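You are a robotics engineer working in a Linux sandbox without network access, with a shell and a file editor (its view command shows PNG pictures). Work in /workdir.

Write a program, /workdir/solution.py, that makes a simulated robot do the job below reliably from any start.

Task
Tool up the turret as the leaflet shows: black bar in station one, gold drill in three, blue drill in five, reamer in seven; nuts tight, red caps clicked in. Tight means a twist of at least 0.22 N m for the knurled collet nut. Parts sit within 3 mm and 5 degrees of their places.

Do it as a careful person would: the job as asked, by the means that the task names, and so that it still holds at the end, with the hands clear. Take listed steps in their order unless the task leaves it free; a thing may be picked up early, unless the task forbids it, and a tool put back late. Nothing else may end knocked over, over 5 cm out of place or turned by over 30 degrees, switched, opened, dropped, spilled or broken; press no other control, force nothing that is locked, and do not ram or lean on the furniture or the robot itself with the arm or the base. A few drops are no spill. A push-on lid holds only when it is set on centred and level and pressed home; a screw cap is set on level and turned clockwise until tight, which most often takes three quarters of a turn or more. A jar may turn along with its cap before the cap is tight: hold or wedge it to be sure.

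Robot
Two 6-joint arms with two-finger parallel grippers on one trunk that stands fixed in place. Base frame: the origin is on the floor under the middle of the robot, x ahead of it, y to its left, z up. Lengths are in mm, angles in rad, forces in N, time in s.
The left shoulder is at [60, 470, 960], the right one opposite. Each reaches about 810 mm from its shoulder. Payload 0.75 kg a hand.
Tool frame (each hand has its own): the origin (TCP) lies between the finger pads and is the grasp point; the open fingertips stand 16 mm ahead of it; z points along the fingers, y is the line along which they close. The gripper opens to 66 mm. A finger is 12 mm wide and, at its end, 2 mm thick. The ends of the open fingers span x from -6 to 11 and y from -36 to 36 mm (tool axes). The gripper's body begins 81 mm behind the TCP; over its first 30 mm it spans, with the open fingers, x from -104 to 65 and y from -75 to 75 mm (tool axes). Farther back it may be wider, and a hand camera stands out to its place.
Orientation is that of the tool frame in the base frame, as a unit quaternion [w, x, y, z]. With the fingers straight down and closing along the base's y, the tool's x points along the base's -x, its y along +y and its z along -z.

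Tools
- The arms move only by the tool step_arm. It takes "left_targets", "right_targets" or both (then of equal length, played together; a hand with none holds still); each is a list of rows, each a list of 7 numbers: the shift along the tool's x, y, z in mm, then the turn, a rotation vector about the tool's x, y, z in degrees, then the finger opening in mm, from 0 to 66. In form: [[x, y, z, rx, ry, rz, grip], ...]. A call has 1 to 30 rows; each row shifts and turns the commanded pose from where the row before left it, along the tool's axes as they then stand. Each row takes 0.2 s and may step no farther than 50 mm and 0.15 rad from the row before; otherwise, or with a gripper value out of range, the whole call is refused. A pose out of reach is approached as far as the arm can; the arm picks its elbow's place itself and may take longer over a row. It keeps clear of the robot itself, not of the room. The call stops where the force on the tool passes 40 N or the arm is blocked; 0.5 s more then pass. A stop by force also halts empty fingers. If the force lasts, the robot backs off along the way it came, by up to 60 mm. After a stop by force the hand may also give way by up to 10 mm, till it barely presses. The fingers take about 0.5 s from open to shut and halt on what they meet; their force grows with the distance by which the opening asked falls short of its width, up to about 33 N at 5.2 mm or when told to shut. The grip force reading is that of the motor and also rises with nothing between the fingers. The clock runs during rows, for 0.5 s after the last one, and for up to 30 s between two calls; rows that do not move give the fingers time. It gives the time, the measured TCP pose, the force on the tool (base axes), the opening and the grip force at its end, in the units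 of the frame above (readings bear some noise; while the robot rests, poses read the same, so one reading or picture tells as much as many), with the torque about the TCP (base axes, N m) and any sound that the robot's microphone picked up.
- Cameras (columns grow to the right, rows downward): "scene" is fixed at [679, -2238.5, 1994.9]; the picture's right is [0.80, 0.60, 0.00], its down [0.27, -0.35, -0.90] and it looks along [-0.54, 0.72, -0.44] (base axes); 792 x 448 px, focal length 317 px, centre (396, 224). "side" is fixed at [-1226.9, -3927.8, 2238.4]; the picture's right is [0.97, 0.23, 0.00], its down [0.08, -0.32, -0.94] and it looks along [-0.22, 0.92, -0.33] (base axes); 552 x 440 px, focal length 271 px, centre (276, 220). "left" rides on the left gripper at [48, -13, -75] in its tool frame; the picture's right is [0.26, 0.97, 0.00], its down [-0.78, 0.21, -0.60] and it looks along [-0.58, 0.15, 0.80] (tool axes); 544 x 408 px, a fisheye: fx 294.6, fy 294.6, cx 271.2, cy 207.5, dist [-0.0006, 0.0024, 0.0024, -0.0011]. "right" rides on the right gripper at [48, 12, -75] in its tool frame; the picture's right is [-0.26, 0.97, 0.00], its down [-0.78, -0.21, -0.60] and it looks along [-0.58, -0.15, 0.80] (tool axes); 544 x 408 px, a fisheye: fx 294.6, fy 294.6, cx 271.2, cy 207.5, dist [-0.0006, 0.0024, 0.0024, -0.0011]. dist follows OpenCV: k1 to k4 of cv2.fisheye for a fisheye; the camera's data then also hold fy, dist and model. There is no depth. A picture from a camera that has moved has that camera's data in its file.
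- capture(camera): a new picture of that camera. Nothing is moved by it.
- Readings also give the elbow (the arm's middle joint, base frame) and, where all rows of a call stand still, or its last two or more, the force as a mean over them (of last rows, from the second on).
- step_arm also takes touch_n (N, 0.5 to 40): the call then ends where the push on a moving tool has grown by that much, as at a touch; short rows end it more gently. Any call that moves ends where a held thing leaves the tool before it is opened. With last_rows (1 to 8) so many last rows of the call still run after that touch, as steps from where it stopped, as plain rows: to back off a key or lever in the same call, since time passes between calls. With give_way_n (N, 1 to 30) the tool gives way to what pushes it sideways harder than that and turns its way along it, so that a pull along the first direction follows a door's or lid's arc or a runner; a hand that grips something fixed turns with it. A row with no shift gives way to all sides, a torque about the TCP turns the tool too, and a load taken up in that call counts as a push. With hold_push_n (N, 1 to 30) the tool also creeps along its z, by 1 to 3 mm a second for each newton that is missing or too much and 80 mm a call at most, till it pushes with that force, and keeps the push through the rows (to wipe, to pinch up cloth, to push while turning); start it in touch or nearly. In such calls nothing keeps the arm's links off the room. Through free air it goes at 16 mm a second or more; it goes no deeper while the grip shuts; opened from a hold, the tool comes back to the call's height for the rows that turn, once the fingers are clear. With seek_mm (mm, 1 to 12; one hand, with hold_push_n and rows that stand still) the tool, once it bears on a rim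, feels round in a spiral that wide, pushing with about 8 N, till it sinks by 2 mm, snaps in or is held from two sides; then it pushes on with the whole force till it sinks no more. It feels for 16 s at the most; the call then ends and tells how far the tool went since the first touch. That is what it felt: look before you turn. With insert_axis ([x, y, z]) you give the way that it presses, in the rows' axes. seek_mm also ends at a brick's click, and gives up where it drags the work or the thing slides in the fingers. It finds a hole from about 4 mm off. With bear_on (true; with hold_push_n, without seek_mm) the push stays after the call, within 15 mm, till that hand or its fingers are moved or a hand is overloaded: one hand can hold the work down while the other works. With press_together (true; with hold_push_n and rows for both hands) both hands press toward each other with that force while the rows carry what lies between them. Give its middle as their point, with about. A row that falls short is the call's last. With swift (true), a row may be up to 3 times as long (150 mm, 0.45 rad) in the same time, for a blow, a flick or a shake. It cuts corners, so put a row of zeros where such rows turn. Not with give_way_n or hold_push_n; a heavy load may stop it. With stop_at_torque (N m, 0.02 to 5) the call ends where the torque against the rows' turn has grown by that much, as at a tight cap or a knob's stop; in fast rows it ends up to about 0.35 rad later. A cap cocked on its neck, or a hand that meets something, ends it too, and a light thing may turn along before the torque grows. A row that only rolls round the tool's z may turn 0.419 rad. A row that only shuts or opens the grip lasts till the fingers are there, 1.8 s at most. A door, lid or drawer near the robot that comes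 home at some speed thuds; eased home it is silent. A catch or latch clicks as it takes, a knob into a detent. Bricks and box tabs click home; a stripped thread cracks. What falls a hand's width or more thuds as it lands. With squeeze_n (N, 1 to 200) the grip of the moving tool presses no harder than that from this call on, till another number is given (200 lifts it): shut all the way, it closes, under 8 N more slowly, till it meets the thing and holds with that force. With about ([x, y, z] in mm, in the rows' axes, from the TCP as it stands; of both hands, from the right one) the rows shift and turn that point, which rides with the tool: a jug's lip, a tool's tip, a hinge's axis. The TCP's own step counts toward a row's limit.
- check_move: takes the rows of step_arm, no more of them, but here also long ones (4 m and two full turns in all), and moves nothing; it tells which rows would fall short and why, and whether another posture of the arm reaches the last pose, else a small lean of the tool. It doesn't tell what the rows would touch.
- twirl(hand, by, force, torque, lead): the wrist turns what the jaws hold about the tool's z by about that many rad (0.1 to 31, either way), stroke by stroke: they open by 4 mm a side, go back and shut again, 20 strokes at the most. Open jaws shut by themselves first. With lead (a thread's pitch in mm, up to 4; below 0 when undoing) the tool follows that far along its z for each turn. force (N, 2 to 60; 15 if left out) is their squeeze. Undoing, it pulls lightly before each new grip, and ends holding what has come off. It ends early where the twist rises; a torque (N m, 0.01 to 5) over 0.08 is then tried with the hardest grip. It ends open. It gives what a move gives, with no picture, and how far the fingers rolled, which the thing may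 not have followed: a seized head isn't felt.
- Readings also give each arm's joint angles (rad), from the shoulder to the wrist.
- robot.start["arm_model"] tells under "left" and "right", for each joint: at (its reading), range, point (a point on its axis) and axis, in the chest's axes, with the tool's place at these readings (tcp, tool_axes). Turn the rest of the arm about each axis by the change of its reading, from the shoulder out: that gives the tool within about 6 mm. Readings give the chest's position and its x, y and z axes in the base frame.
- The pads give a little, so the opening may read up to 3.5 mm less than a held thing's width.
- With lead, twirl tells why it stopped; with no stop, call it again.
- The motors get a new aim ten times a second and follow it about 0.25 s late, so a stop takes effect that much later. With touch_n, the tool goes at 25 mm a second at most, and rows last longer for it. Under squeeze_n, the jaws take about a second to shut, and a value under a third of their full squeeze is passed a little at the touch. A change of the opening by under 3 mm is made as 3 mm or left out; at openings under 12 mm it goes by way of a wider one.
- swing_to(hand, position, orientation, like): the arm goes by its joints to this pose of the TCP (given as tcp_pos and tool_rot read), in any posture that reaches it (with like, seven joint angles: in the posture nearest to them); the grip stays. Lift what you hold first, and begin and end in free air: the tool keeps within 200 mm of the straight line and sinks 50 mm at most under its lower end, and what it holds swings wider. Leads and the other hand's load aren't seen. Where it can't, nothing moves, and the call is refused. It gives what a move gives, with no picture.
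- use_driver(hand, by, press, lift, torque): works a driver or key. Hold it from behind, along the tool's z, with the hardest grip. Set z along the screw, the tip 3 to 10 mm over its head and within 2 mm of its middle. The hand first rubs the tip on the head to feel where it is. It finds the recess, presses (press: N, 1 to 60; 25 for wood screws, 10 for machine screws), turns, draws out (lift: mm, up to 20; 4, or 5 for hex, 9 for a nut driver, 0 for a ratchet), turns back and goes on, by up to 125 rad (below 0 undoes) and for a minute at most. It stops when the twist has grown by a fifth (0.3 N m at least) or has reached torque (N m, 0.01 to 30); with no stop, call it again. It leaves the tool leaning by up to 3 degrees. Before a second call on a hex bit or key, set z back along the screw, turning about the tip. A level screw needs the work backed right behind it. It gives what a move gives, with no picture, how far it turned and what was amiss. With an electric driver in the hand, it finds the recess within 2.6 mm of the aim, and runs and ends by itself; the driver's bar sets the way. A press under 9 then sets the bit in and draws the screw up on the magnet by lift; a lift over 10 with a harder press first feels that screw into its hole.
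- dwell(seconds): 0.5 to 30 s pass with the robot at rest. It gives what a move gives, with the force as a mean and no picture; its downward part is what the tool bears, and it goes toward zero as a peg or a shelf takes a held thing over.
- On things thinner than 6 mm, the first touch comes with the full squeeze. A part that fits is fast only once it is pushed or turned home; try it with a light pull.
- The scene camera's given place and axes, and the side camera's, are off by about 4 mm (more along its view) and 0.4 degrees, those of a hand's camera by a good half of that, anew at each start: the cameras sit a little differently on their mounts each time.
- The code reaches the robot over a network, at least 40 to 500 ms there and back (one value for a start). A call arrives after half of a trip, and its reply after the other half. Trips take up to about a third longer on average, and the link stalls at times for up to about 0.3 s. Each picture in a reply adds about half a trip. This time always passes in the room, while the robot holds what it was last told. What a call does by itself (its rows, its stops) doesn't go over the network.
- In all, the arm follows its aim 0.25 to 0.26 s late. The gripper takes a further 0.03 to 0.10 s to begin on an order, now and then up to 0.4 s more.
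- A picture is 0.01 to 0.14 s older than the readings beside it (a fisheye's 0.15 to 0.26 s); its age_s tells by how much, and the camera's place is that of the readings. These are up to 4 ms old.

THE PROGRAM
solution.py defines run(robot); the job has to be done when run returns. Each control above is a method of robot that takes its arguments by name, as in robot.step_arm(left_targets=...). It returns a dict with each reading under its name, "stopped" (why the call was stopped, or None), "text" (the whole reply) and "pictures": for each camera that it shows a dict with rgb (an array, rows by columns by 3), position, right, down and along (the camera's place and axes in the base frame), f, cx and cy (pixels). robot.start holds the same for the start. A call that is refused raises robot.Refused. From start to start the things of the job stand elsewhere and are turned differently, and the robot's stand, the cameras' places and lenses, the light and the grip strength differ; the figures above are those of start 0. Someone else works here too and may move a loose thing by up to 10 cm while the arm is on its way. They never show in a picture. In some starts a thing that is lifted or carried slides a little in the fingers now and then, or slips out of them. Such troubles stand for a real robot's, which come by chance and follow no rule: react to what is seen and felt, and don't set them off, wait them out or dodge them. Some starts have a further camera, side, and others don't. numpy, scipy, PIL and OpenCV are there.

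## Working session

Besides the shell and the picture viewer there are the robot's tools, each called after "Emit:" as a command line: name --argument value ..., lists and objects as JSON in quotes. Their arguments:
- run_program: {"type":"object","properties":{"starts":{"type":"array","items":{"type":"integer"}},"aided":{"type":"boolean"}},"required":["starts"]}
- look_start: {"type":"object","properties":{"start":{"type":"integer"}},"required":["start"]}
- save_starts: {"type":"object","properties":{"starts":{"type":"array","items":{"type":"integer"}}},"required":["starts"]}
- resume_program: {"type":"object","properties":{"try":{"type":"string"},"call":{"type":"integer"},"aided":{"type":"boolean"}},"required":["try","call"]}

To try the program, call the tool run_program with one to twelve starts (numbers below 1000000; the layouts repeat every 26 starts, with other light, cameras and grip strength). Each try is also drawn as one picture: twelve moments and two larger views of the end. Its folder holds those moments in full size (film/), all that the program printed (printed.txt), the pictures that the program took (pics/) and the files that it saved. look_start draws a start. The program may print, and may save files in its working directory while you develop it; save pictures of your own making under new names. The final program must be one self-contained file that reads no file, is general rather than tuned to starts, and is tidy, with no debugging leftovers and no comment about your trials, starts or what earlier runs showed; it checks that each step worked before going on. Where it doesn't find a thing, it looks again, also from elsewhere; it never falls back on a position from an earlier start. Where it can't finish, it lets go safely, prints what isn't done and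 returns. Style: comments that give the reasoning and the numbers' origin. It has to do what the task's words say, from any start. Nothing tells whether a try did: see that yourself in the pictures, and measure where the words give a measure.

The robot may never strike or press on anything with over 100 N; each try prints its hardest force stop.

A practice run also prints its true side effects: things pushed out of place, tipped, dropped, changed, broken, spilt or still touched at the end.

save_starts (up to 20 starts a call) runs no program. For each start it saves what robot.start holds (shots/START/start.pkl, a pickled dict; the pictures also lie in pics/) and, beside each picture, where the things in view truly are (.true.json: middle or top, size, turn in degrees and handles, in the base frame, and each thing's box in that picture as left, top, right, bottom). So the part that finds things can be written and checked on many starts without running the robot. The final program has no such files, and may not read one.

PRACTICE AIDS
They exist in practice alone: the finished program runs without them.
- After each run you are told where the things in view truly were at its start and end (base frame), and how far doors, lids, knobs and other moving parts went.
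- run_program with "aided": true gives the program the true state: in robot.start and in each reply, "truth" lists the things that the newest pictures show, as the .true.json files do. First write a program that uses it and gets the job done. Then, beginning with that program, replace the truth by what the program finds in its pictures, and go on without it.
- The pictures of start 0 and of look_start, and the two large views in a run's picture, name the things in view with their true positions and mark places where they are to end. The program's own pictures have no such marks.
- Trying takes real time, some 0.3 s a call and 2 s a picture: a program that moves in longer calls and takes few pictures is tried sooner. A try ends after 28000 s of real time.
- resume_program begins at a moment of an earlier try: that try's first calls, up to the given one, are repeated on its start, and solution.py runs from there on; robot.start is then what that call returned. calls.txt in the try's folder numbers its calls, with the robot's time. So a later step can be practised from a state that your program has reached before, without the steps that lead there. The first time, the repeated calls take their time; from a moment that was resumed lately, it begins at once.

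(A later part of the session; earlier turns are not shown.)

```bash
cd /workdir; ls; wc -l src/*; cat build.py; cat src/a_geom.py
```

```text
ba.pkl
ba.py
bak
base.py
build.py
cal0.pkl
cam.py
dev.py
ex1.py
ex10.py
ex11.py
ex12.py
ex13.py
ex14.py
ex15.py
ex2.py
ex3.py
ex4.py
ex5.py
ex6.py
ex7.py
ex8.py
ex9.py
exhead.py
exnut.py
fing.pkl
fing.py
fing2.py
fit0.py
mont.py
mos.py
nom.pkl
pics
plot.py
pnp0.pkl
pnp0.py
runs
shots
solution.py
src
start0
t1.py
t10.py
t11.py
t12.py
t13.py
t14.py
t15.py
t16.py
t17.py
t18.py
t19.py
t2.py
t20.py
t21.py
t22.py
t23.py
t24.py
t3.py
t4.py
t5.py
t6.py
t7.py
t8.py
t9.py
tab.py
v
xlog.py
   254 src/a_geom.py
   238 src/b_vision.py
   219 src/c_bench.py
   112 src/d_parts.py
    84 src/e_room.py
   206 src/f_rig.py
   269 src/g_find.py
   198 src/h_eyes.py
   231 src/i_plan.py
   354 src/j_hands.py
   101 src/k_job.py
  2266 total
import glob,sys
def source(extra=()):
    return ''.join(open(f).read() for f in sorted(glob.glob('/workdir/src/*.py'))+list(extra))
if __name__=='__main__':
    open('/workdir/solution.py','w').write(source(sys.argv[1:]))
import math
from functools import cached_property, lru_cache

import cv2
import numpy as np
from scipy.spatial.transform import Rotation

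# Lengths are in mm and angles in rad, in the robot's base frame, unless a name says otherwise.
HANDS = ("left", "right")
OTHER = {"left": "right", "right": "left"}
UP = np.array([0.0, 0.0, 1.0])
DEG = math.pi / 180


# ---------------------------------------------------------------------------------- geometry
def norm(v):
    return math.sqrt(float(np.dot(v, v)))


def unit(v):
    return np.asarray(v, float) / (norm(v) + 1e-12)


def cross(a, b):
    a, b = np.asarray(a), np.asarray(b)
    return np.stack([a[..., 1] * b[..., 2] - a[..., 2] * b[..., 1],
                     a[..., 2] * b[..., 0] - a[..., 0] * b[..., 2],
                     a[..., 0] * b[..., 1] - a[..., 1] * b[..., 0]], -1)


def wrap(a):
    return (a + math.pi) % (2 * math.pi) - math.pi


def angle_between(a, b):
    return math.atan2(norm(cross(a, b)), float(np.dot(a, b)))


def turn(w):
    """The rotation matrix of a rotation vector."""
    return cv2.Rodrigues(np.asarray(w, float))[0]


def turn_of(R):
    return Rotation.from_matrix(R).as_rotvec()


def turn_onto(a, b):
    """The least rotation that takes direction a to direction b."""
    axis = cross(a, b)
    return turn((unit(axis) if norm(axis) > 1e-9 else across(a)[0]) * angle_between(a, b))


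def about_z(a):
    c, s = math.cos(a), math.sin(a)
    return np.array([[c, -s, 0], [s, c, 0], [0, 0, 1.0]])


def about_y(a):
    c, s = math.cos(a), math.sin(a)
    return np.array([[c, 0, s], [0, 1.0, 0], [-s, 0, c]])


def across(axis):
    """Two unit vectors square to the axis and to each other."""
    u = unit(cross(UP if abs(axis[2]) < 0.9 else [0, 1.0, 0], axis))
    return u, cross(axis, u)


def heading(v):
    return math.atan2(v[1], v[0])


def flat(a):
    return np.array([math.cos(a), math.sin(a), 0.0])


class Pose:
    """A rigid frame: p is its origin, the columns of R are its axes."""

    def __init__(self, p, R=None):
        self.p = np.array(p, float)
        self.R = np.eye(3) if R is None else R

    def __matmul__(self, other):
        return Pose(self.p + self.R @ other.p, self.R @ other.R)

    def __call__(self, points):
        return np.asarray(points, float) @ self.R.T + self.p

    def inv(self):
        return Pose(-self.R.T @ self.p, self.R.T)

    def shifted(self, d):
        return Pose(self.p + d, self.R)

    def nudged(self, step):
        """Shifted by step[:3] and turned about its own origin by the rotation vector step[3:]."""
        return Pose(self.p + step[:3], turn(step[3:]) @ self.R)

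    def turned(self, R, centre):
        return Pose(centre + R @ (self.p - centre), R @ self.R)

    def step_to(self, other):
        return np.r_[other.p - self.p, turn_of(other.R @ self.R.T)]


def aimed(towards, lean):
    """Tool axes with the fingers down, leaning so that they point towards that heading.

    The fingers close level. With a lean above 0 the camera is under the hand.
    """
    return about_z(towards) @ about_y(-lean) @ np.diag([-1.0, 1.0, -1.0])


# -------------------------------------------------------------------------------- kinematics
# The links of robot.start["arm_model"], folded back to zero joint angles: a shoulder, an offset
# elbow and a wrist whose three axes meet. The arms are mirror images, hence the sign.
UPPER_ARM = np.array([59.6, 0.0, 300.0])
FOREARM, WRIST_TO_TCP = 300.0, 199.7
MIRROR = {"left": -1, "right": 1}
SHOULDER = {"left": np.array([60.0, 470.0, 960.0]), "right": np.array([60.0, -470.0, 960.0])}
REAL_JOINTS = [0, 1, 3, 4, 5, 6]  # the third of the seven readings is no joint
# The joints' ranges less a reserve; the elbow and the wrist are also kept from going straight,
# where small moves of the tool need large ones of the joints.
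JOINT_LOW = np.array([-1.9, -1.7, 0.40, -2.9, 0.20, -2.97])
JOINT_HIGH = np.array([1.9, 1.18, 2.95, 2.9, 2.14, 2.97])


def links(hand, q):
    """The tool's pose, the joints' places (shoulder, elbow, wrist) and their six axes."""
    s = MIRROR[hand]
    R1 = about_z(s * q[0])
    R2 = R1 @ about_y(q[1])
    R3 = R2 @ about_y(q[2])
    R4 = R3 @ about_z(s * q[3])
    R6 = R4 @ about_y(q[4]) @ about_z(s * q[5])
    elbow = SHOULDER[hand] + R2 @ UPPER_ARM
    wrist = elbow + R3[:, 2] * FOREARM
    axes = np.array([s * UP, R1[:, 1], R1[:, 1], s * R3[:, 2], R4[:, 1], s * R6[:, 2]])
    return Pose(wrist + R6[:, 2] * WRIST_TO_TCP, R6), np.array([SHOULDER[hand], elbow, wrist]), axes


def forward(hand, q):
    return links(hand, q)[0]


def jacobian(hand, q, point=None):
    """Shift of the point (the TCP if none is given) and turn of the tool for each joint."""
    tool, places, axes = links(hand, q)
    lever = (tool.p if point is None else point) - places[[0, 0, 1, 2, 2, 2]]
    return np.hstack([cross(axes, lever), axes]).T


def inverse(hand, pose):
    """The joint angles for a tool pose, elbow up and wrist bent down; None if it is too far."""
    s = MIRROR[hand]
    w = pose.p - pose.R[:, 2] * WRIST_TO_TCP - SHOULDER[hand]
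    upper, offset = norm(UPPER_ARM), math.atan2(UPPER_ARM[0], UPPER_ARM[2])
    c = (w @ w - upper ** 2 - FOREARM ** 2) / (2 * upper * FOREARM)
    if abs(c) > 1:
        return None
    bend = math.acos(c)
    swing = heading(w)
    lift = (math.atan2(math.hypot(w[0], w[1]), w[2]) - offset
            - math.atan2(FOREARM * math.sin(bend), upper + FOREARM * c))
    M = (about_z(swing) @ about_y(lift + bend + offset)).T @ pose.R
    return np.array([s * swing, lift, bend + offset, s * math.atan2(M[1, 2], M[0, 2]),
                     math.acos(max(-1.0, min(1.0, M[2, 2]))), s * math.atan2(M[2, 1], -M[2, 0])])


def joint_room(q):
    """How far the nearest joint is from the end of its usable range; below 0 outside it."""
    return -1.0 if q is None else float(min((q - JOINT_LOW).min(), (JOINT_HIGH - q).min()))


# ------------------------------------------------------------------------------------ solids
class Prism:
    """An upright convex prism; corners go counter-clockwise in the frame of the pose."""

    def __init__(self, name, pose, corners, low, high):
        self.name, self.pose, self.low, self.high = name, pose, low, high
        self.corners = np.asarray(corners, float)
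        sides = np.roll(self.corners, -1, 0) - self.corners
        out = np.c_[sides[:, 1], -sides[:, 0], np.zeros(len(sides))]
        out /= np.linalg.norm(out, axis=1)[:, None]
        self.normals = np.vstack([out, UP, -UP]) @ pose.R.T
        self.offsets = np.r_[(out[:, :2] * self.corners).sum(1), high, -low] + self.normals @ pose.p
        middle = self.corners.mean(0)
        self.centre = pose([*middle, (low + high) / 2])
        self.reach = math.hypot(np.linalg.norm(self.corners - middle, axis=1).max(), (high - low) / 2)

    def distance(self, points):
        d = points @ self.normals.T - self.offsets
        side, top = d[..., :-2].max(-1), d[..., -2:].max(-1)
        return np.where((side > 0) & (top > 0), np.hypot(side, top), np.maximum(side, top))

    def hides(self, eye, points, grow=0.0):
        """Whether the line from the eye to each point passes through the solid."""
        gap = self.offsets + grow - self.normals @ eye
        rate = (points - eye) @ self.normals.T
        t = gap / np.where(np.abs(rate) < 1e-9, 1e-9, rate)
        enter = np.where(rate < 0, t, 0).max(-1)
        leave = np.where(rate >= 0, t, 1).min(-1)
        return np.maximum(enter, 0) < np.minimum(leave, 1)


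class Rod:
    """A cylinder from the foot along the axis."""

    def __init__(self, name, foot, axis, length, radius):
        self.name, self.foot, self.axis, self.length, self.radius = name, foot, axis, length, radius
        self.centre = foot + axis * length / 2
        self.reach = math.hypot(radius, length / 2)

    def distance(self, points):
        d = points - self.centre
        along = d @ self.axis
        side = np.sqrt(np.maximum((d * d).sum(-1) - along ** 2, 0)) - self.radius
        end = np.abs(along) - self.length / 2
        return np.where((side > 0) & (end > 0), np.hypot(side, end), np.maximum(side, end))

    def hides(self, eye, points, grow=0.0):
        e, d = eye - self.centre, points - eye
        e_along, d_along = e @ self.axis, d @ self.axis
        d_along = np.where(np.abs(d_along) < 1e-9, 1e-9, d_along)
        a = np.maximum((d * d).sum(-1) - d_along ** 2, 1e-9)
        b = d @ e - d_along * e_along
        disc = b * b - a * (e @ e - e_along ** 2 - (self.radius + grow) ** 2)
        root = np.sqrt(np.maximum(disc, 0))
        half = self.length / 2 + grow
        t1, t2 = (-half - e_along) / d_along, (half - e_along) / d_along
        enter = np.maximum(np.maximum((-b - root) / a, np.minimum(t1, t2)), 0)
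        leave = np.minimum(np.minimum((-b + root) / a, np.maximum(t1, t2)), 1)
        return (disc > 0) & (enter < leave)


def rectangle(x0, x1, y0, y1):
    return [(x0, y0), (x1, y0), (x1, y1), (x0, y1)]


def hidden(solids, eye, points, grow=0.0):
    out = np.zeros(points.shape[:-1], bool)
    if out.size == 0:
        return out
    cloud = points.reshape(-1, 3)
    middle = cloud.mean(0)
    spread = np.sqrt(((cloud - middle) ** 2).sum(1).max())
    sight = middle - eye
    for solid in solids:
        t = min(1.0, max(0.0, (solid.centre - eye) @ sight / (sight @ sight)))
        if norm(eye + t * sight - solid.centre) < solid.reach + spread + 2 * abs(grow):
            out |= solid.hides(eye, points, grow)
    return out
```

```bash
cd /workdir; cat src/f_rig.py
```

```text
# ----------------------------------------------------------------------------- driving the arms
class Trouble(Exception):
    """A step did not come out as it should."""


# Friction holds each joint until its command is this far ahead of it (read off the joints' lag
# in either direction, and taken a little low, since too much would make the arm overshoot).
SLACK = np.array([2.6, 6.5, 5.0, 0.5, 1.5, 4.5]) * 1e-3
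OPEN = 66.0


def frame(position, axes):
    return Pose(position, Rotation.from_matrix(np.array(axes, float).T).as_matrix())


def picture_pose(picture):
    return frame(picture["position"], [picture[name] for name in ("right", "down", "along")])


def refined(hand, q, pose):
    """Joint readings, sharpened by a reading of the tool's pose; both are rounded."""
    J = jacobian(hand, q) / spread(0.2, 0.06)[:, None]
    miss = forward(hand, q).step_to(pose) / spread(0.2, 0.06)
    return q + np.linalg.solve(J.T @ J + np.eye(6) / (0.15 * DEG) ** 2, J.T @ miss)


class Arm:
    def __init__(self, hand):
        self.hand = hand
        self.way = np.zeros(6)  # the direction in which each joint last went
        self.grip = OPEN
        self.load = None
        self.aim = None  # while it presses on something: the posture that its command stands for
        self.q = self.opening = self.force = self.moment = None

    def read(self, reply):
        w, *xyz = reply[f"{self.hand}_tool_rot"]
        pose = Pose(reply[f"{self.hand}_tcp_pos"], Rotation.from_quat([*xyz, w]).as_matrix())
        self.q = refined(self.hand, np.array(reply[f"{self.hand}_joint angles"])[REAL_JOINTS], pose)
        self.opening = reply[f"{self.hand}_gripper_width"]
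        self.force, self.moment = (np.array(reply[f"{self.hand}_{name}"]) for name in ("contact_force", "moment"))

    def row(self, shift=(0, 0, 0), rotation=(0, 0, 0)):
        return [float(v) for v in (*shift, *np.degrees(rotation), self.grip)]

    def rows(self, path, step=40.0, swing=0.13):
        """The rows that lead the joints from where they are along the path.

        Each joint's command leads by its slack, so that it sets off at once when it turns back.
        """
        rows, q = [], self.q if self.aim is None else self.aim
        command = forward(self.hand, q + self.way * SLACK)
        for goal in path:
            self.way = np.where(np.abs(goal - q) > 0.6e-3, np.sign(goal - q), self.way)
            count = 1
            while True:
                poses = [command] + [forward(self.hand, q + (goal - q) * k / count + self.way * SLACK)
                                     for k in range(1, count + 1)]
                moves = [a.inv() @ b for a, b in zip(poses, poses[1:])]
                size = max(max(norm(m.p) / step, norm(turn_of(m.R)) / swing) for m in moves)
                if size <= 1:
                    break
                count = max(count + 1, math.ceil(count * min(size, 6)))
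            rows += [self.row(m.p, turn_of(m.R)) for m in moves]
            command, q = poses[-1], goal
        return rows


class Rig:
    """The robot's controls, in true poses."""

    def __init__(self, robot):
        self.robot = robot
        self.arms = {hand: Arm(hand) for hand in HANDS}
        self.reply = None
        self.clicks = 0
        self.read(robot.start)
        self.calibration = Calibration()

    def read(self, reply):
        self.reply = reply
        self.clicks += any(sound in str(reply.get("heard")) for sound in ("snap", "click"))
        for arm in self.arms.values():
            arm.read(reply)
        return reply

    def tool(self, hand):
        return self.calibration.tool(hand, self.arms[hand].q)

    def send(self, hand, rows):
        for first in range(0, len(rows), 30):
            try:
                reply = self.read(self.robot.step_arm(**{f"{hand}_targets": rows[first:first + 30]}))
            except self.robot.Refused as refusal:
                raise Trouble(f"a move of the {hand} arm was refused: {refusal}") from refusal
            if reply["stopped"]:
                self.arms[hand].aim = None
                raise Trouble(f"the {hand} arm was {reply['stopped']}")

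    def follow(self, hand, path, step=40.0, rest=0, pressing=False):
        """Leads the arm along a path of postures.

        In free air the next move starts from where this one truly ends, which makes up for sag
        and friction. Against a thing that would pile up the push, so there it starts from the aim.
        """
        arm = self.arms[hand]
        self.send(hand, arm.rows(path, step) + [arm.row()] * rest)
        arm.aim = path[-1] if pressing else None

    def line(self, hand, start, end, spacing=12.0):
        """The postures along a straight move of the tool, without the first."""
        step = start.step_to(end)
        count = math.ceil(max(norm(step[:3]) / spacing, norm(step[3:]) / 0.1, 1e-6))
        path = [self.calibration.joints(hand, start.nudged(step * k / count)) for k in range(1, count + 1)]
        if any(joint_room(q) < -0.07 for q in path):
            raise Trouble(f"the {hand} arm cannot follow a straight line there")
        return path

    def glide(self, hand, goal, spacing=12.0, rest=0, pressing=False):
        arm = self.arms[hand]
        start = self.calibration.tool(hand, arm.q if arm.aim is None else arm.aim)
        self.follow(hand, self.line(hand, start, goal, spacing), rest=rest, pressing=pressing)

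    def settle(self, hand, goal, point, within=(0.8, 1.5), tries=6):
        """Brings a point of the tool to its place in the goal pose, within so much (level, in height).

        The joints stick and slip, so each try ends a little differently; returns the last miss.
        """
        for attempt in range(tries + 1):
            before = self.tool(hand)(point)
            miss = before - goal(point)
            if attempt == tries or (norm(miss[:2]) < within[0] + 0.1 * attempt and abs(miss[2]) < within[1] + 0.2 * attempt):
                return miss
            self.glide(hand, goal, rest=1, pressing=True)
            if attempt and norm(miss) > 4 and norm(self.tool(hand)(point) - before) < 0.15 * norm(miss):
                raise Trouble(f"something is in the way of the {hand} hand")
            self.arms[hand].aim = None

    def relax(self, hand):
        """Takes back what the command presses with, so that the hand stays put when it opens."""
        arm = self.arms[hand]
        if arm.aim is not None:
            self.follow(hand, [arm.q])

    def set_grip(self, hand, opening):
        arm = self.arms[hand]
        arm.grip = float(np.clip(opening, 0, OPEN))
        self.send(hand, [arm.row()])

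    def picture(self, hand):
        picture = self.robot.capture(camera=hand)["pictures"][hand]
        arm = self.arms[hand]
        # The picture's own pose is the finest reading of the arm that there is.
        arm.q = refined(hand, arm.q, picture_pose(picture) @ MOUNTS[hand].inv())
        return View(hand, picture, arm.q, arm.opening)

    def balls(self, hand, q=None, opening=None):
        """The arm with its hand and load, as balls in the base frame."""
        arm = self.arms[hand]
        q = arm.q if q is None else q
        tool, places, _ = links(hand, q + self.calibration.arm(hand)[:6])
        own = hand_balls(hand, arm.opening if opening is None else opening)
        if arm.load:
            own = np.vstack([own, placed(arm.load.kind.balls, arm.load.grasp)])
        return placed(np.vstack([placed(own, tool), link_balls(places)]), self.calibration.trunks[hand])

    def other_arm(self, hand):
        balls = self.balls(OTHER[hand])
        # The robot keeps a wide berth of its own from the other arm, and stops short within it.
        return Balls("other arm", balls[balls[:, 3] > 8] + [0, 0, 0, 15])

    def route(self, hand, goal, solids):
        """A path of postures to the goal that keeps clear: the straight one, else over the top."""
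        start = self.arms[hand].q
        solids = solids + [self.other_arm(hand)]
        ends = [clearance(self.balls(hand, q), solids) for q in (start, goal)]
        best = None
        for first, last in ((0, 0), (40, 40), (90, 90), (0, 90), (90, 0), (150, 150), (230, 230), (310, 310)):
            path = [start] + [raised(hand, q, up) for q, up in ((start, first), (goal, last)) if up] + [goal]
            postures = between(path)
            spare = math.inf
            for q in postures:
                # On the move the arm trails and cuts corners by up to 20 mm; near the ends, where
                # it is slow, it has only to keep the gap that it has there.
                gone = [norm(forward(hand, q).p - forward(hand, end).p) for end in (start, goal)]
                needed = min(22.0, *(gap - 1.5 + 0.15 * way for gap, way in zip(ends, gone)))
                spare = min(spare, clearance(self.balls(hand, q), solids) - needed)
                if best and spare < best[0]:
                    break
            if spare >= 0:
                return path[1:]
            if best is None or spare > best[0]:
                best = spare, path[1:]
        if best[0] < -8:
            raise Trouble(f"the {hand} arm has no clear way")
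        return best[1]

    def travel(self, hand, goal, solids, rest=0):
        if joint_room(goal) < -0.07:
            raise Trouble(f"the {hand} arm does not reach there")
        path = self.route(hand, goal, solids)
        # The last twentieth goes in a row of its own, so that the arm does not swing past.
        before = path[-2] if len(path) > 1 else self.arms[hand].q
        self.follow(hand, path[:-1] + [goal + 0.05 * (before - goal), goal], rest=rest)
```

```bash
cd /workdir; cat src/c_bench.py src/d_parts.py src/e_room.py
```

```text
# ------------------------------------------------------------------------------- the fixtures
# Measured from calibrated hand camera pictures, in the bench's frame: its origin is on the table
# under the turret's middle, and station one lies towards -x.
TURRET_TOP, TURRET_APOTHEM, STATION_CIRCLE, STATION_RADIUS = 62.0, 116.1, 83.0, 10.25
HUB_RADIUS, HUB_TOP = 32.6, 65.3
OCTAGON = [TURRET_APOTHEM / math.cos(math.pi / 8) * flat((k + 0.5) * math.pi / 4)[:2] for k in range(8)]
# name: outline, top, holes, their radius
RACKS = {
    "holder rack": (rectangle(-45.3, 115.3, 164.8, 325.4), 43.6,
                    [(x, y) for x in (-5.1, 74.8) for y in (204.8, 284.7)], 10.8),
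    "small rack": (rectangle(-137.1, -12.7, -414.4, -165.5), 22.0,
                   [(x, y) for x in (-44.4, -106.2) for y in (-196.7, -258.5, -320.3, -382.1)], 10.65),
    "tool rack": (rectangle(32.3, 87.8, -385.2, -164.5), 33.0, [], 0.0)}
TOOL_SLOTS = [np.array([60.0, y, 5.0]) for y in (-192.5, -247.5, -302.5, -357.5)]
TABLE = rectangle(-215, 480, -595, 595)
LEAFLET_WIDTH, LEAFLET_DEPTH, LEAFLET_HEIGHT = 420.0, 193.0, 265.0


def station(number):
    """The middle of a station's mouth; they count counter-clockwise from the front."""
    return TURRET_TOP * UP - STATION_CIRCLE * flat((number - 1) * math.pi / 4)


def fixture_solids(bench):
    return [Prism("turret", bench, OCTAGON, 0, TURRET_TOP),
            Prism("turret base", bench, rectangle(-100, 100, -100, 100), 0, 10),
            Rod("hub", bench(UP * TURRET_TOP), UP, HUB_TOP - TURRET_TOP, HUB_RADIUS)
            ] + [Prism(name, bench, rack[0], 0, rack[1]) for name, rack in RACKS.items()]


def room_solids(bench, leaflet):
    """The bench with all that stands on and round it; leaflet is the middle of its front edge."""
    half, slope = LEAFLET_WIDTH / 2, math.hypot(LEAFLET_DEPTH, LEAFLET_HEIGHT)
    sheet = bench @ leaflet @ Pose(np.zeros(3), about_y(math.atan2(LEAFLET_DEPTH, LEAFLET_HEIGHT)))
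    return fixture_solids(bench) + [
        Prism("leaflet", sheet, rectangle(-2, 30, -half, half), 0, slope),
        Prism("leaflet base", bench @ leaflet, rectangle(0, LEAFLET_DEPTH, -half, half), 0, 4),
        Prism("table", bench, TABLE, -60, 0),
        Prism("tool chest", bench, rectangle(-50, 500, 625, 1400), -700, 235)]


def outline(corners, z, bright_inside):
    lines = []
    for a, b in zip(corners, np.roll(corners, -1, 0)):
        way = unit([*(b - np.asarray(a)), 0])
        lines.append(Edges.line([*a, z] + 3 * way, [*b, z] - 3 * way, 6, bright_inside * cross(way, UP)))
    return Edges.joined(lines)


@lru_cache(maxsize=None)
def fixture_edges():
    edges = [outline(OCTAGON, TURRET_TOP, 0), Edges.circle(UP * HUB_TOP, HUB_RADIUS, 36, 1)]
    edges += [Edges.circle(station(n), STATION_RADIUS, 18, 1) for n in range(1, 9)]
    for corners, top, holes, radius in RACKS.values():
        edges.append(outline(corners, top, 1))
        edges += [Edges.circle(np.array([*hole, top]), radius, 12, 1) for hole in holes]
    return Edges.joined(edges)


def visible_fixture_edges(view, bench, solids):
    edges = fixture_edges().moved(bench)
    eye = view.camera.p
    # The hub's near rim lies between two dark faces; only its far half is an edge of the picture.
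    on_hub = np.abs(edges.points[:, 2] - bench.p[2] - HUB_TOP) < 0.5
    edges = edges[~(on_hub & (((eye - edges.points) * edges.side).sum(1) < 0))]
    edges = edges[view.shows(edges.points)]
    lifted = edges.points + 0.6 * UP
    return edges[~hidden(fixture_solids(bench), eye, lifted) & ~hidden(solids, eye, lifted, 2.0)]


def find_turret(view, top):
    """Looks for the ring of black station mouths, as it would lie on the level z = top.

    Returns the pixels of the mouths, their station numbers and the ring's middle; or None.
    """
    size = 1.5
    xs, ys = np.arange(150, 850, size), np.arange(-450, 450, size)
    grid = np.stack([*np.meshgrid(xs, ys, indexing="ij"), np.full((len(xs), len(ys)), top)], -1)
    pixels = view.project(grid)
    grey = sample(view.image, pixels).max(-1)
    free = sample(view.free, pixels, cv2.INTER_NEAREST)
    # Closing with a disc wider than a mouth gives the brightness of the steel round it.
    around = cv2.morphologyEx(grey, cv2.MORPH_CLOSE, cv2.getStructuringElement(cv2.MORPH_ELLIPSE, (23, 23)))
    _, _, boxes, centres = cv2.connectedComponentsWithStats(((grey < 0.6 * around) & (free > 0)).astype(np.uint8))
    area = boxes[:, 4] * size ** 2 / (math.pi * STATION_RADIUS ** 2)
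    fill, aspect = boxes[:, 4] / np.maximum(boxes[:, 2] * boxes[:, 3], 1), boxes[:, 2] / np.maximum(boxes[:, 3], 1)
    keep = (area > 0.5) & (area < 1.7) & (fill > 0.65) & (aspect > 0.65) & (aspect < 1.55)
    spots = np.c_[xs[0] + centres[keep, 1] * size, ys[0] + centres[keep, 0] * size] @ [1, 1j]
    ring = np.array([station(n)[:2] @ [1, 1j] for n in range(1, 9)])
    best = None
    for a in spots:
        for b in spots:
            for n in range(8):
                # Two spots taken as the next but one stations fix the ring's size and turn. The
                # camera's pose is some degrees off as yet, so both may be off too.
                scale = (b - a) / (ring[(n + 2) % 8] - ring[n])
                if not 0.85 < abs(scale) < 1.18 or abs(np.angle(scale)) > math.pi / 8:
                    continue
                middle = a - scale * ring[n]
                gaps = np.abs(middle + scale * ring[:, None] - spots)
                hit = gaps.min(1) < 9
                merit = hit.sum() - gaps.min(1)[hit].mean() / 9
                if hit.sum() >= 5 and (best is None or merit > best[0]):
                    best = merit, spots[gaps.argmin(1)[hit]], np.flatnonzero(hit) + 1, middle
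    if best is None:
        return None
    _, found, numbers, middle = best
    points = np.c_[found.real, found.imag, np.full(len(found), top)]
    return view.project(points), numbers, np.array([middle.real, middle.imag, top])


# -------------------------------------------------------------------------------- calibration
def spread(mm, degrees):
    return np.r_[np.broadcast_to(mm, 3), np.broadcast_to(degrees, 3) * DEG]


class Calibration:
    """Where hands, cameras and bench truly are, from every picture that shows the fixtures.

    The readings come from the motors. What they are off by is, to about 0.1 degrees and 0.3 mm,
    a fixed angle at each joint. Each arm thus has 18 unknowns: six joint offsets, the camera's
    place on its mount and the arm's on the trunk. The bench has four: its place and its turn.
    So that what has been found stays valid, the bench is kept where it was first seen, and what
    is learnt of its place moves the robot instead.
    """

    ARM_DOUBT = np.r_[np.array([1.5, 1.0, 1.0, 4.0, 3.0, 4.0]) * DEG, spread([2, 2, 3], 0.3), spread(2.0, 0.3)]
    BENCH_DOUBT = np.array([500, 500, 30, 0.3])
    PICTURE_DOUBT = np.diag(spread(0.5, 0.12) ** 2)  # play in the joints, steps of their encoders

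    def __init__(self):
        self.guess = np.zeros(40)
        self.x = np.zeros(40)
        self.prior = np.diag(np.r_[self.ARM_DOUBT, self.ARM_DOUBT, self.BENCH_DOUBT] ** -2.0)
        self.doubt = np.linalg.inv(self.prior)
        self.sightings = []
        self.mount_sightings = []
        self.bench = Pose(np.zeros(3))
        self.mounts, self.trunks = {}, {}
        self.update()

    def arm(self, hand):
        return self.x[18 * HANDS.index(hand):][:18]

    def put_bench(self, origin):
        self.x[36:39] = self.guess[36:39] = origin
        self.bench = Pose(origin)
        self.update()

    def update(self):
        robot = self.bench @ Pose(self.x[36:39], about_z(self.x[39])).inv()
        for hand in HANDS:
            error = self.arm(hand)
            self.mounts[hand] = MOUNTS[hand].nudged(error[6:12])
            self.trunks[hand] = robot @ Pose(error[12:15]) @ Pose(np.zeros(3)).turned(turn(error[15:]), SHOULDER[hand])

    def tool(self, hand, q):
        """The tool's true pose at these joint readings."""
        return self.trunks[hand] @ forward(hand, q + self.arm(hand)[:6])

    def camera(self, hand, q):
        """The camera's true pose, and how it moves against the bench with each unknown."""
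        tool, mount, trunk = self.tool(hand, q), self.mounts[hand], self.trunks[hand]
        camera = tool @ mount
        J = np.zeros((6, 40))
        own = J[:, 18 * HANDS.index(hand):][:, :18]
        own[:, :6] = jacobian(hand, q + self.arm(hand)[:6], trunk.inv()(camera.p))
        own[:3, 6:9] = own[3:, 9:12] = tool.R
        own[:, 12:] = np.eye(6)
        own[:3, 15:] = cross(np.eye(3), camera.p - SHOULDER[hand]).T
        J[:3, 36:39] = -np.eye(3)
        J[:, 39] = -np.r_[cross(UP, camera.p - self.bench.p), UP]
        return camera, J

    def predict(self, hand, q):
        camera, J = self.camera(hand, q)
        return camera, J @ self.doubt @ J.T + self.PICTURE_DOUBT

    def add(self, hand, q, camera, information, pull):
        """Takes in a camera pose that was fitted to the fixtures."""
        # Without its prior the fit would have ended here; a picture's own errors cap its weight.
        camera = camera.nudged(np.linalg.solve(information + np.diag(spread(30, 6) ** -2), pull))
        information = information @ np.linalg.inv(np.eye(6) + self.PICTURE_DOUBT @ information)
        self.sightings.append((hand, q, camera, information))
        # The first pictures were taken from all over; of the later ones the newest are enough.
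        del self.sightings[40:-60]
        self.solve(4 if len(self.sightings) < 8 else 1)

    def add_mount(self, hand, mount, information):
        """Takes in a place of the camera that was fitted to the fingers."""
        floor = np.diag(spread(0.4, 0.3) ** 2)
        information = information @ np.linalg.inv(np.eye(6) + floor @ information)
        self.mount_sightings.append((hand, mount, information))
        self.solve(1)

    def solve(self, rounds):
        for _ in range(rounds):
            A, b = self.prior.copy(), self.prior @ (self.guess - self.x)
            for hand, q, seen, information in self.sightings:
                camera, J = self.camera(hand, q)
                miss = camera.step_to(seen)
                # A picture that was fitted wrongly must not drag the others along.
                weight = 1.0 if len(self.sightings) < 8 else 1 / (1 + miss @ information @ miss / 25)
                A += weight * J.T @ information @ J
                b += weight * J.T @ information @ miss
            for hand, mount, information in self.mount_sightings:
                at = slice(18 * HANDS.index(hand) + 6, 18 * HANDS.index(hand) + 12)
                A[at, at] += information
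                b[at] += information @ self.mounts[hand].step_to(mount)
            self.doubt = np.linalg.inv(A)
            self.x = self.x + self.doubt @ b
            self.update()

    def joints(self, hand, tool):
        """The joint readings at which the tool truly has this pose; None if it is too far."""
        q = inverse(hand, self.trunks[hand].inv() @ tool)
        return None if q is None else q - self.arm(hand)[:6]


# ---------------------------------------------------------------------------------- the parts
class Kind:
    """A turned part. Its own frame has the origin at the foot and z along the axis.

    sections lists, from the foot up, each one's top, its radius at the bottom and at the top.
    """

    def __init__(self, name, colour, sections, bore, grips, coloured_from=0.0):
        self.name, self.colour, self.coloured_from, self.bore, self.grips = name, colour, coloured_from, bore, grips
        tops = [top for top, _, _ in sections]
        self.sections = [(low, *section) for low, section in zip([0.0] + tops, sections)]
        self.length = tops[-1]
        self.radius = max(r for _, _, r in sections)

    def radius_at(self, z):
        low, top, first, last = next((s for s in self.sections if z <= s[1]), self.sections[-1])
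        return first + (last - first) * (z - low) / (top - low)

    def rods(self, pose):
        return [Rod(self.name, pose(UP * low), pose.R[:, 2], top - low, max(first, last))
                for low, top, first, last in self.sections]

    @cached_property
    def balls(self):
        out = []
        for low, top, first, last in self.sections:
            size = min(6.0, (top - low) / 2)
            ring = max(first, last) - size
            for z in np.linspace(low + size, top - size, math.ceil((top - low) / (1.6 * size))):
                out += [(*(ring * flat(a))[:2], z, size)
                        for a in np.linspace(0, 2 * math.pi, 1 + round(4.5 * ring / size), endpoint=False)]
        return np.array(out)

    @cached_property
    def core(self):
        """Points that lie inside the outline from any side."""
        return np.array([UP * z + 0.55 * self.radius_at(z) * flat(1.7 * k)
                         for k, z in enumerate(np.linspace(self.coloured_from + 3, self.length - 3, 40))])

    def lying_axis(self, towards):
        """The axis of the part as it lies on its side, with its top end towards that heading."""
        slants = np.arange(50, 111) * DEG
        heights = [self.resting(about_y(a)[:, 2], np.zeros(3))(UP * self.balance)[2] for a in slants]
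        return about_z(towards) @ about_y(slants[np.argmin(heights)])[:, 2]

    @cached_property
    def balance(self):
        """The height of its centre of mass."""
        return np.average([(low + top) / 2 for low, top, _, _ in self.sections],
                          weights=[(top - low) * (first + last) ** 2 for low, top, first, last in self.sections])

    def resting(self, axis, place):
        """The pose with this axis that has the middle over the place and the lowest point on its level."""
        R = about_z(heading(axis)) @ about_y(angle_between(UP, axis))
        lowest = min(z * R[2, 2] - r * abs(R[2, 0]) for low, top, first, last in self.sections
                     for z, r in ((low, first), (top, last)))
        return Pose(place - R[:, 2] * [1, 1, 0] * self.length / 2 - UP * lowest, R)

    def edges(self, pose, eye, spacing=2.0):
        """The rims and the outline as they show from the eye, in the base frame."""
        eye = pose.inv()(eye)
        found = []
        for i, (low, top, first, last) in enumerate(self.sections):
            below = self.sections[i - 1][3] if i else 0.0
            above = self.sections[i + 1][2:] if i + 1 < len(self.sections) else (0.0, 0.0)
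            # A rim shows where the part steps in, or where a chamfer begins.
            for z, r, next_r in ((low, first, below), (top, last, min(above))):
                if r > next_r + 1:
                    found.append(Edges.circle(UP * z, r, round(2 * math.pi * r / spacing)))
            # Where the line of sight grazes the section, be it a cylinder or a cone.
            grazing = (first + (last - first) * (eye[2] - low) / (top - low)) / (norm(eye[:2]) + 1e-9)
            if abs(grazing) < 0.95 and top - low > 4:
                for side in (-1, 1):
                    out = flat(heading(eye) + side * math.acos(grazing))
                    found.append(Edges.line(first * out + UP * (low + 1), last * out + UP * (top - 1), spacing))
        if self.bore and eye[2] > self.length:
            found.append(Edges.circle(UP * self.length, self.bore, round(2 * math.pi * self.bore / spacing), 1))
        edges = Edges.joined(found)
        body = [Rod(self.name, UP * low, UP, top - low, min(first, last)) for low, top, first, last in self.sections]
        on_bore = edges.side.any(1)
        return edges[on_bore | ~hidden(body, eye, edges.points, -0.15)].moved(pose)


BORING_HOLDER = Kind("boring holder", "black", [(36.5, 9.75, 9.75), (70, 22.8, 22.8)], 9.9, [54], coloured_from=36.5)
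COLLET_HOLDER = Kind("collet holder", "steel", [(36.5, 9.75, 9.75), (53.8, 23, 23), (75.5, 15.9, 15.9)], 12.9, [65, 48])
SLEEVE = Kind("reducing sleeve", "brass", [(29, 9.5, 9.5), (39, 15, 15)], 6.2, [38.5])
COLLET = Kind("spring collet", "steel", [(28, 9.3, 12), (36.3, 12, 12), (38, 12, 10.7)], 6.2, [36])
NUT = Kind("collet nut", "black", [(25.8, 21, 21)], 8.9, [15])
CAP = Kind("red cap", "red", [(14.5, 9.0, 9.4), (26, 15.2, 15.2), (27.6, 15.2, 13.5)], 0, [25.5])
GOLD_DRILL = Kind("gold drill", "brass", [(112, 6, 6)], 0, [52, 74])
BLACK_BAR = Kind("black bar", "black", [(98, 6, 6)], 0, [52, 70])
REAMER = Kind("reamer", "steel", [(102, 6, 6)], 0, [52, 74])
BLUE_DRILL = Kind("blue drill", "blue", [(80, 6, 6)], 0, [52, 68])
TOOLS = [GOLD_DRILL, BLACK_BAR, REAMER, BLUE_DRILL]
KIT = 4 * [CAP] + 2 * [COLLET_HOLDER, COLLET, NUT, BORING_HOLDER, SLEEVE] + TOOLS


class Part:
    def __init__(self, kind, pose):
        self.kind = kind
        self.pose = pose  # None while it is held or lost
        self.grasp = None  # its pose in the frame of the tool that holds it
        self.step = None  # the step of the job that it has been fitted in

    @property
    def middle(self):
        return self.pose(UP * self.kind.length / 2)

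    def solids(self, pose=None):
        return self.kind.rods(pose or self.pose)


# ------------------------------------------------------------------------------ keeping clear
def balls_along(a, b, first, last):
    """Overlapping balls (x, y, z, radius) from a to b."""
    a, b = np.r_[a, first], np.r_[b, last]
    return np.linspace(a, b, max(2, math.ceil(norm(b[:3] - a[:3]) / (0.9 * max(first, last))) + 1))


# The hand, as one hand's camera shows the other: fingers, rail, camera, bracket and wrist. The
# balls behind the fingers are 4 mm too large, as the arm's place is less sure than the tool's.
FINGER_BALLS = np.vstack(
    [balls_along((tip, 1.3, 14.6), (pad, 4.5, 0), 1.8, 3.8) for tip, pad in ((0.6, -3.5), (3.8, 2.5), (7.1, 8.5))]
    + [balls_along((pad, 6.3, -6), (root, 16, -50), 5.3, 11) for pad, root in ((-4.5, -17), (2, 0), (8, 18))]
    + [balls_along((-14, 18, -68), (14, 18, -68), 13, 13)])
PALM_BALLS = np.vstack(
    [balls_along((x, -66, -86), (x, 66, -86), 14, 14) for x in (-10, 10)]
    + [balls_along((30, 11, -85), (51, 13, -82), 12, 14), balls_along((-28, 0, -94), (-28, 0, -120), 16, 20)]
    + [balls_along((-60, y, -122), (-92, y, -112), 18, 19) for y in (-12, 12)]
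    + [balls_along((0, 0, -118), (0, 0, -200), 25, 36)]) + [0, 0, 0, 4]
LINK_RADIUS = 42.0


def hand_balls(hand, opening):
    fingers = [(FINGER_BALLS + [0, opening / 2, 0, 0]) * [1, side, 1, 1] for side in (-1, 1)]
    return np.vstack(fingers + [PALM_BALLS * [1, MIRROR[hand], 1, 1]])


def link_balls(places):
    share = np.linspace(0, 1, 7)[:, None]
    points = np.vstack([places[0] + share * (places[1] - places[0]), places[1] + share * (places[2] - places[1])])
    return np.c_[points[3:], np.full(len(points) - 3, LINK_RADIUS)]


def placed(balls, pose):
    return np.c_[pose(balls[:, :3]), balls[:, 3]]


class Balls:
    """A solid made of balls."""

    def __init__(self, name, balls):
        self.name, self.points, self.radii = name, balls[:, :3], balls[:, 3]
        self.centre = self.points.mean(0)
        self.reach = float((np.linalg.norm(self.points - self.centre, axis=1) + self.radii).max())

    def distance(self, points):
        return (np.linalg.norm(points[..., None, :] - self.points, axis=-1) - self.radii).min(-1)

    def hides(self, eye, points, grow=0.0):
        rays, centres = points - eye, self.points - eye
        length = np.linalg.norm(rays, axis=-1)[..., None] + 1e-9
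        along = rays @ centres.T / length
        nearest = np.clip(along, 0, length)
        return ((centres ** 2).sum(1) - 2 * along * nearest + nearest ** 2 < (self.radii + grow) ** 2).any(-1)


def clearance(balls, solids, enough=40.0):
    """The least gap between the balls and the solids, where that is less than enough."""
    points, radii = balls[:, :3], balls[:, 3]
    low, high = (points - radii[:, None]).min(0), (points + radii[:, None]).max(0)
    least = enough
    for solid in solids:
        if norm(solid.centre - np.clip(solid.centre, low, high)) - solid.reach < least:
            near = ((points - solid.centre) ** 2).sum(1) < (solid.reach + radii + max(least, 0)) ** 2
            if near.any():
                least = min(least, float((solid.distance(points[near]) - radii[near]).min()))
    return least


def raised(hand, q, height):
    """The posture swung up about the shoulder by that height; the wrist keeps the hand's lean."""
    tool = forward(hand, q)
    swing = height / max(norm((tool.p - SHOULDER[hand])[:2]), 200)
    straight_up = inverse(hand, tool.shifted(UP * height))
    if joint_room(straight_up) > 0 and np.abs(straight_up - q).max() < 1.2:
        return straight_up
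    return np.clip(q + swing * np.array([0, -1, 0, 0, math.cos(q[3]), 0]), JOINT_LOW, JOINT_HIGH)


def between(path, step=0.06):
    """The path with postures put in so that no joint moves more than a step."""
    return [a + (b - a) * share for a, b in zip(path, path[1:])
            for share in np.linspace(0, 1, math.ceil(np.abs(b - a).max() / step) + 1)[1:]]
```

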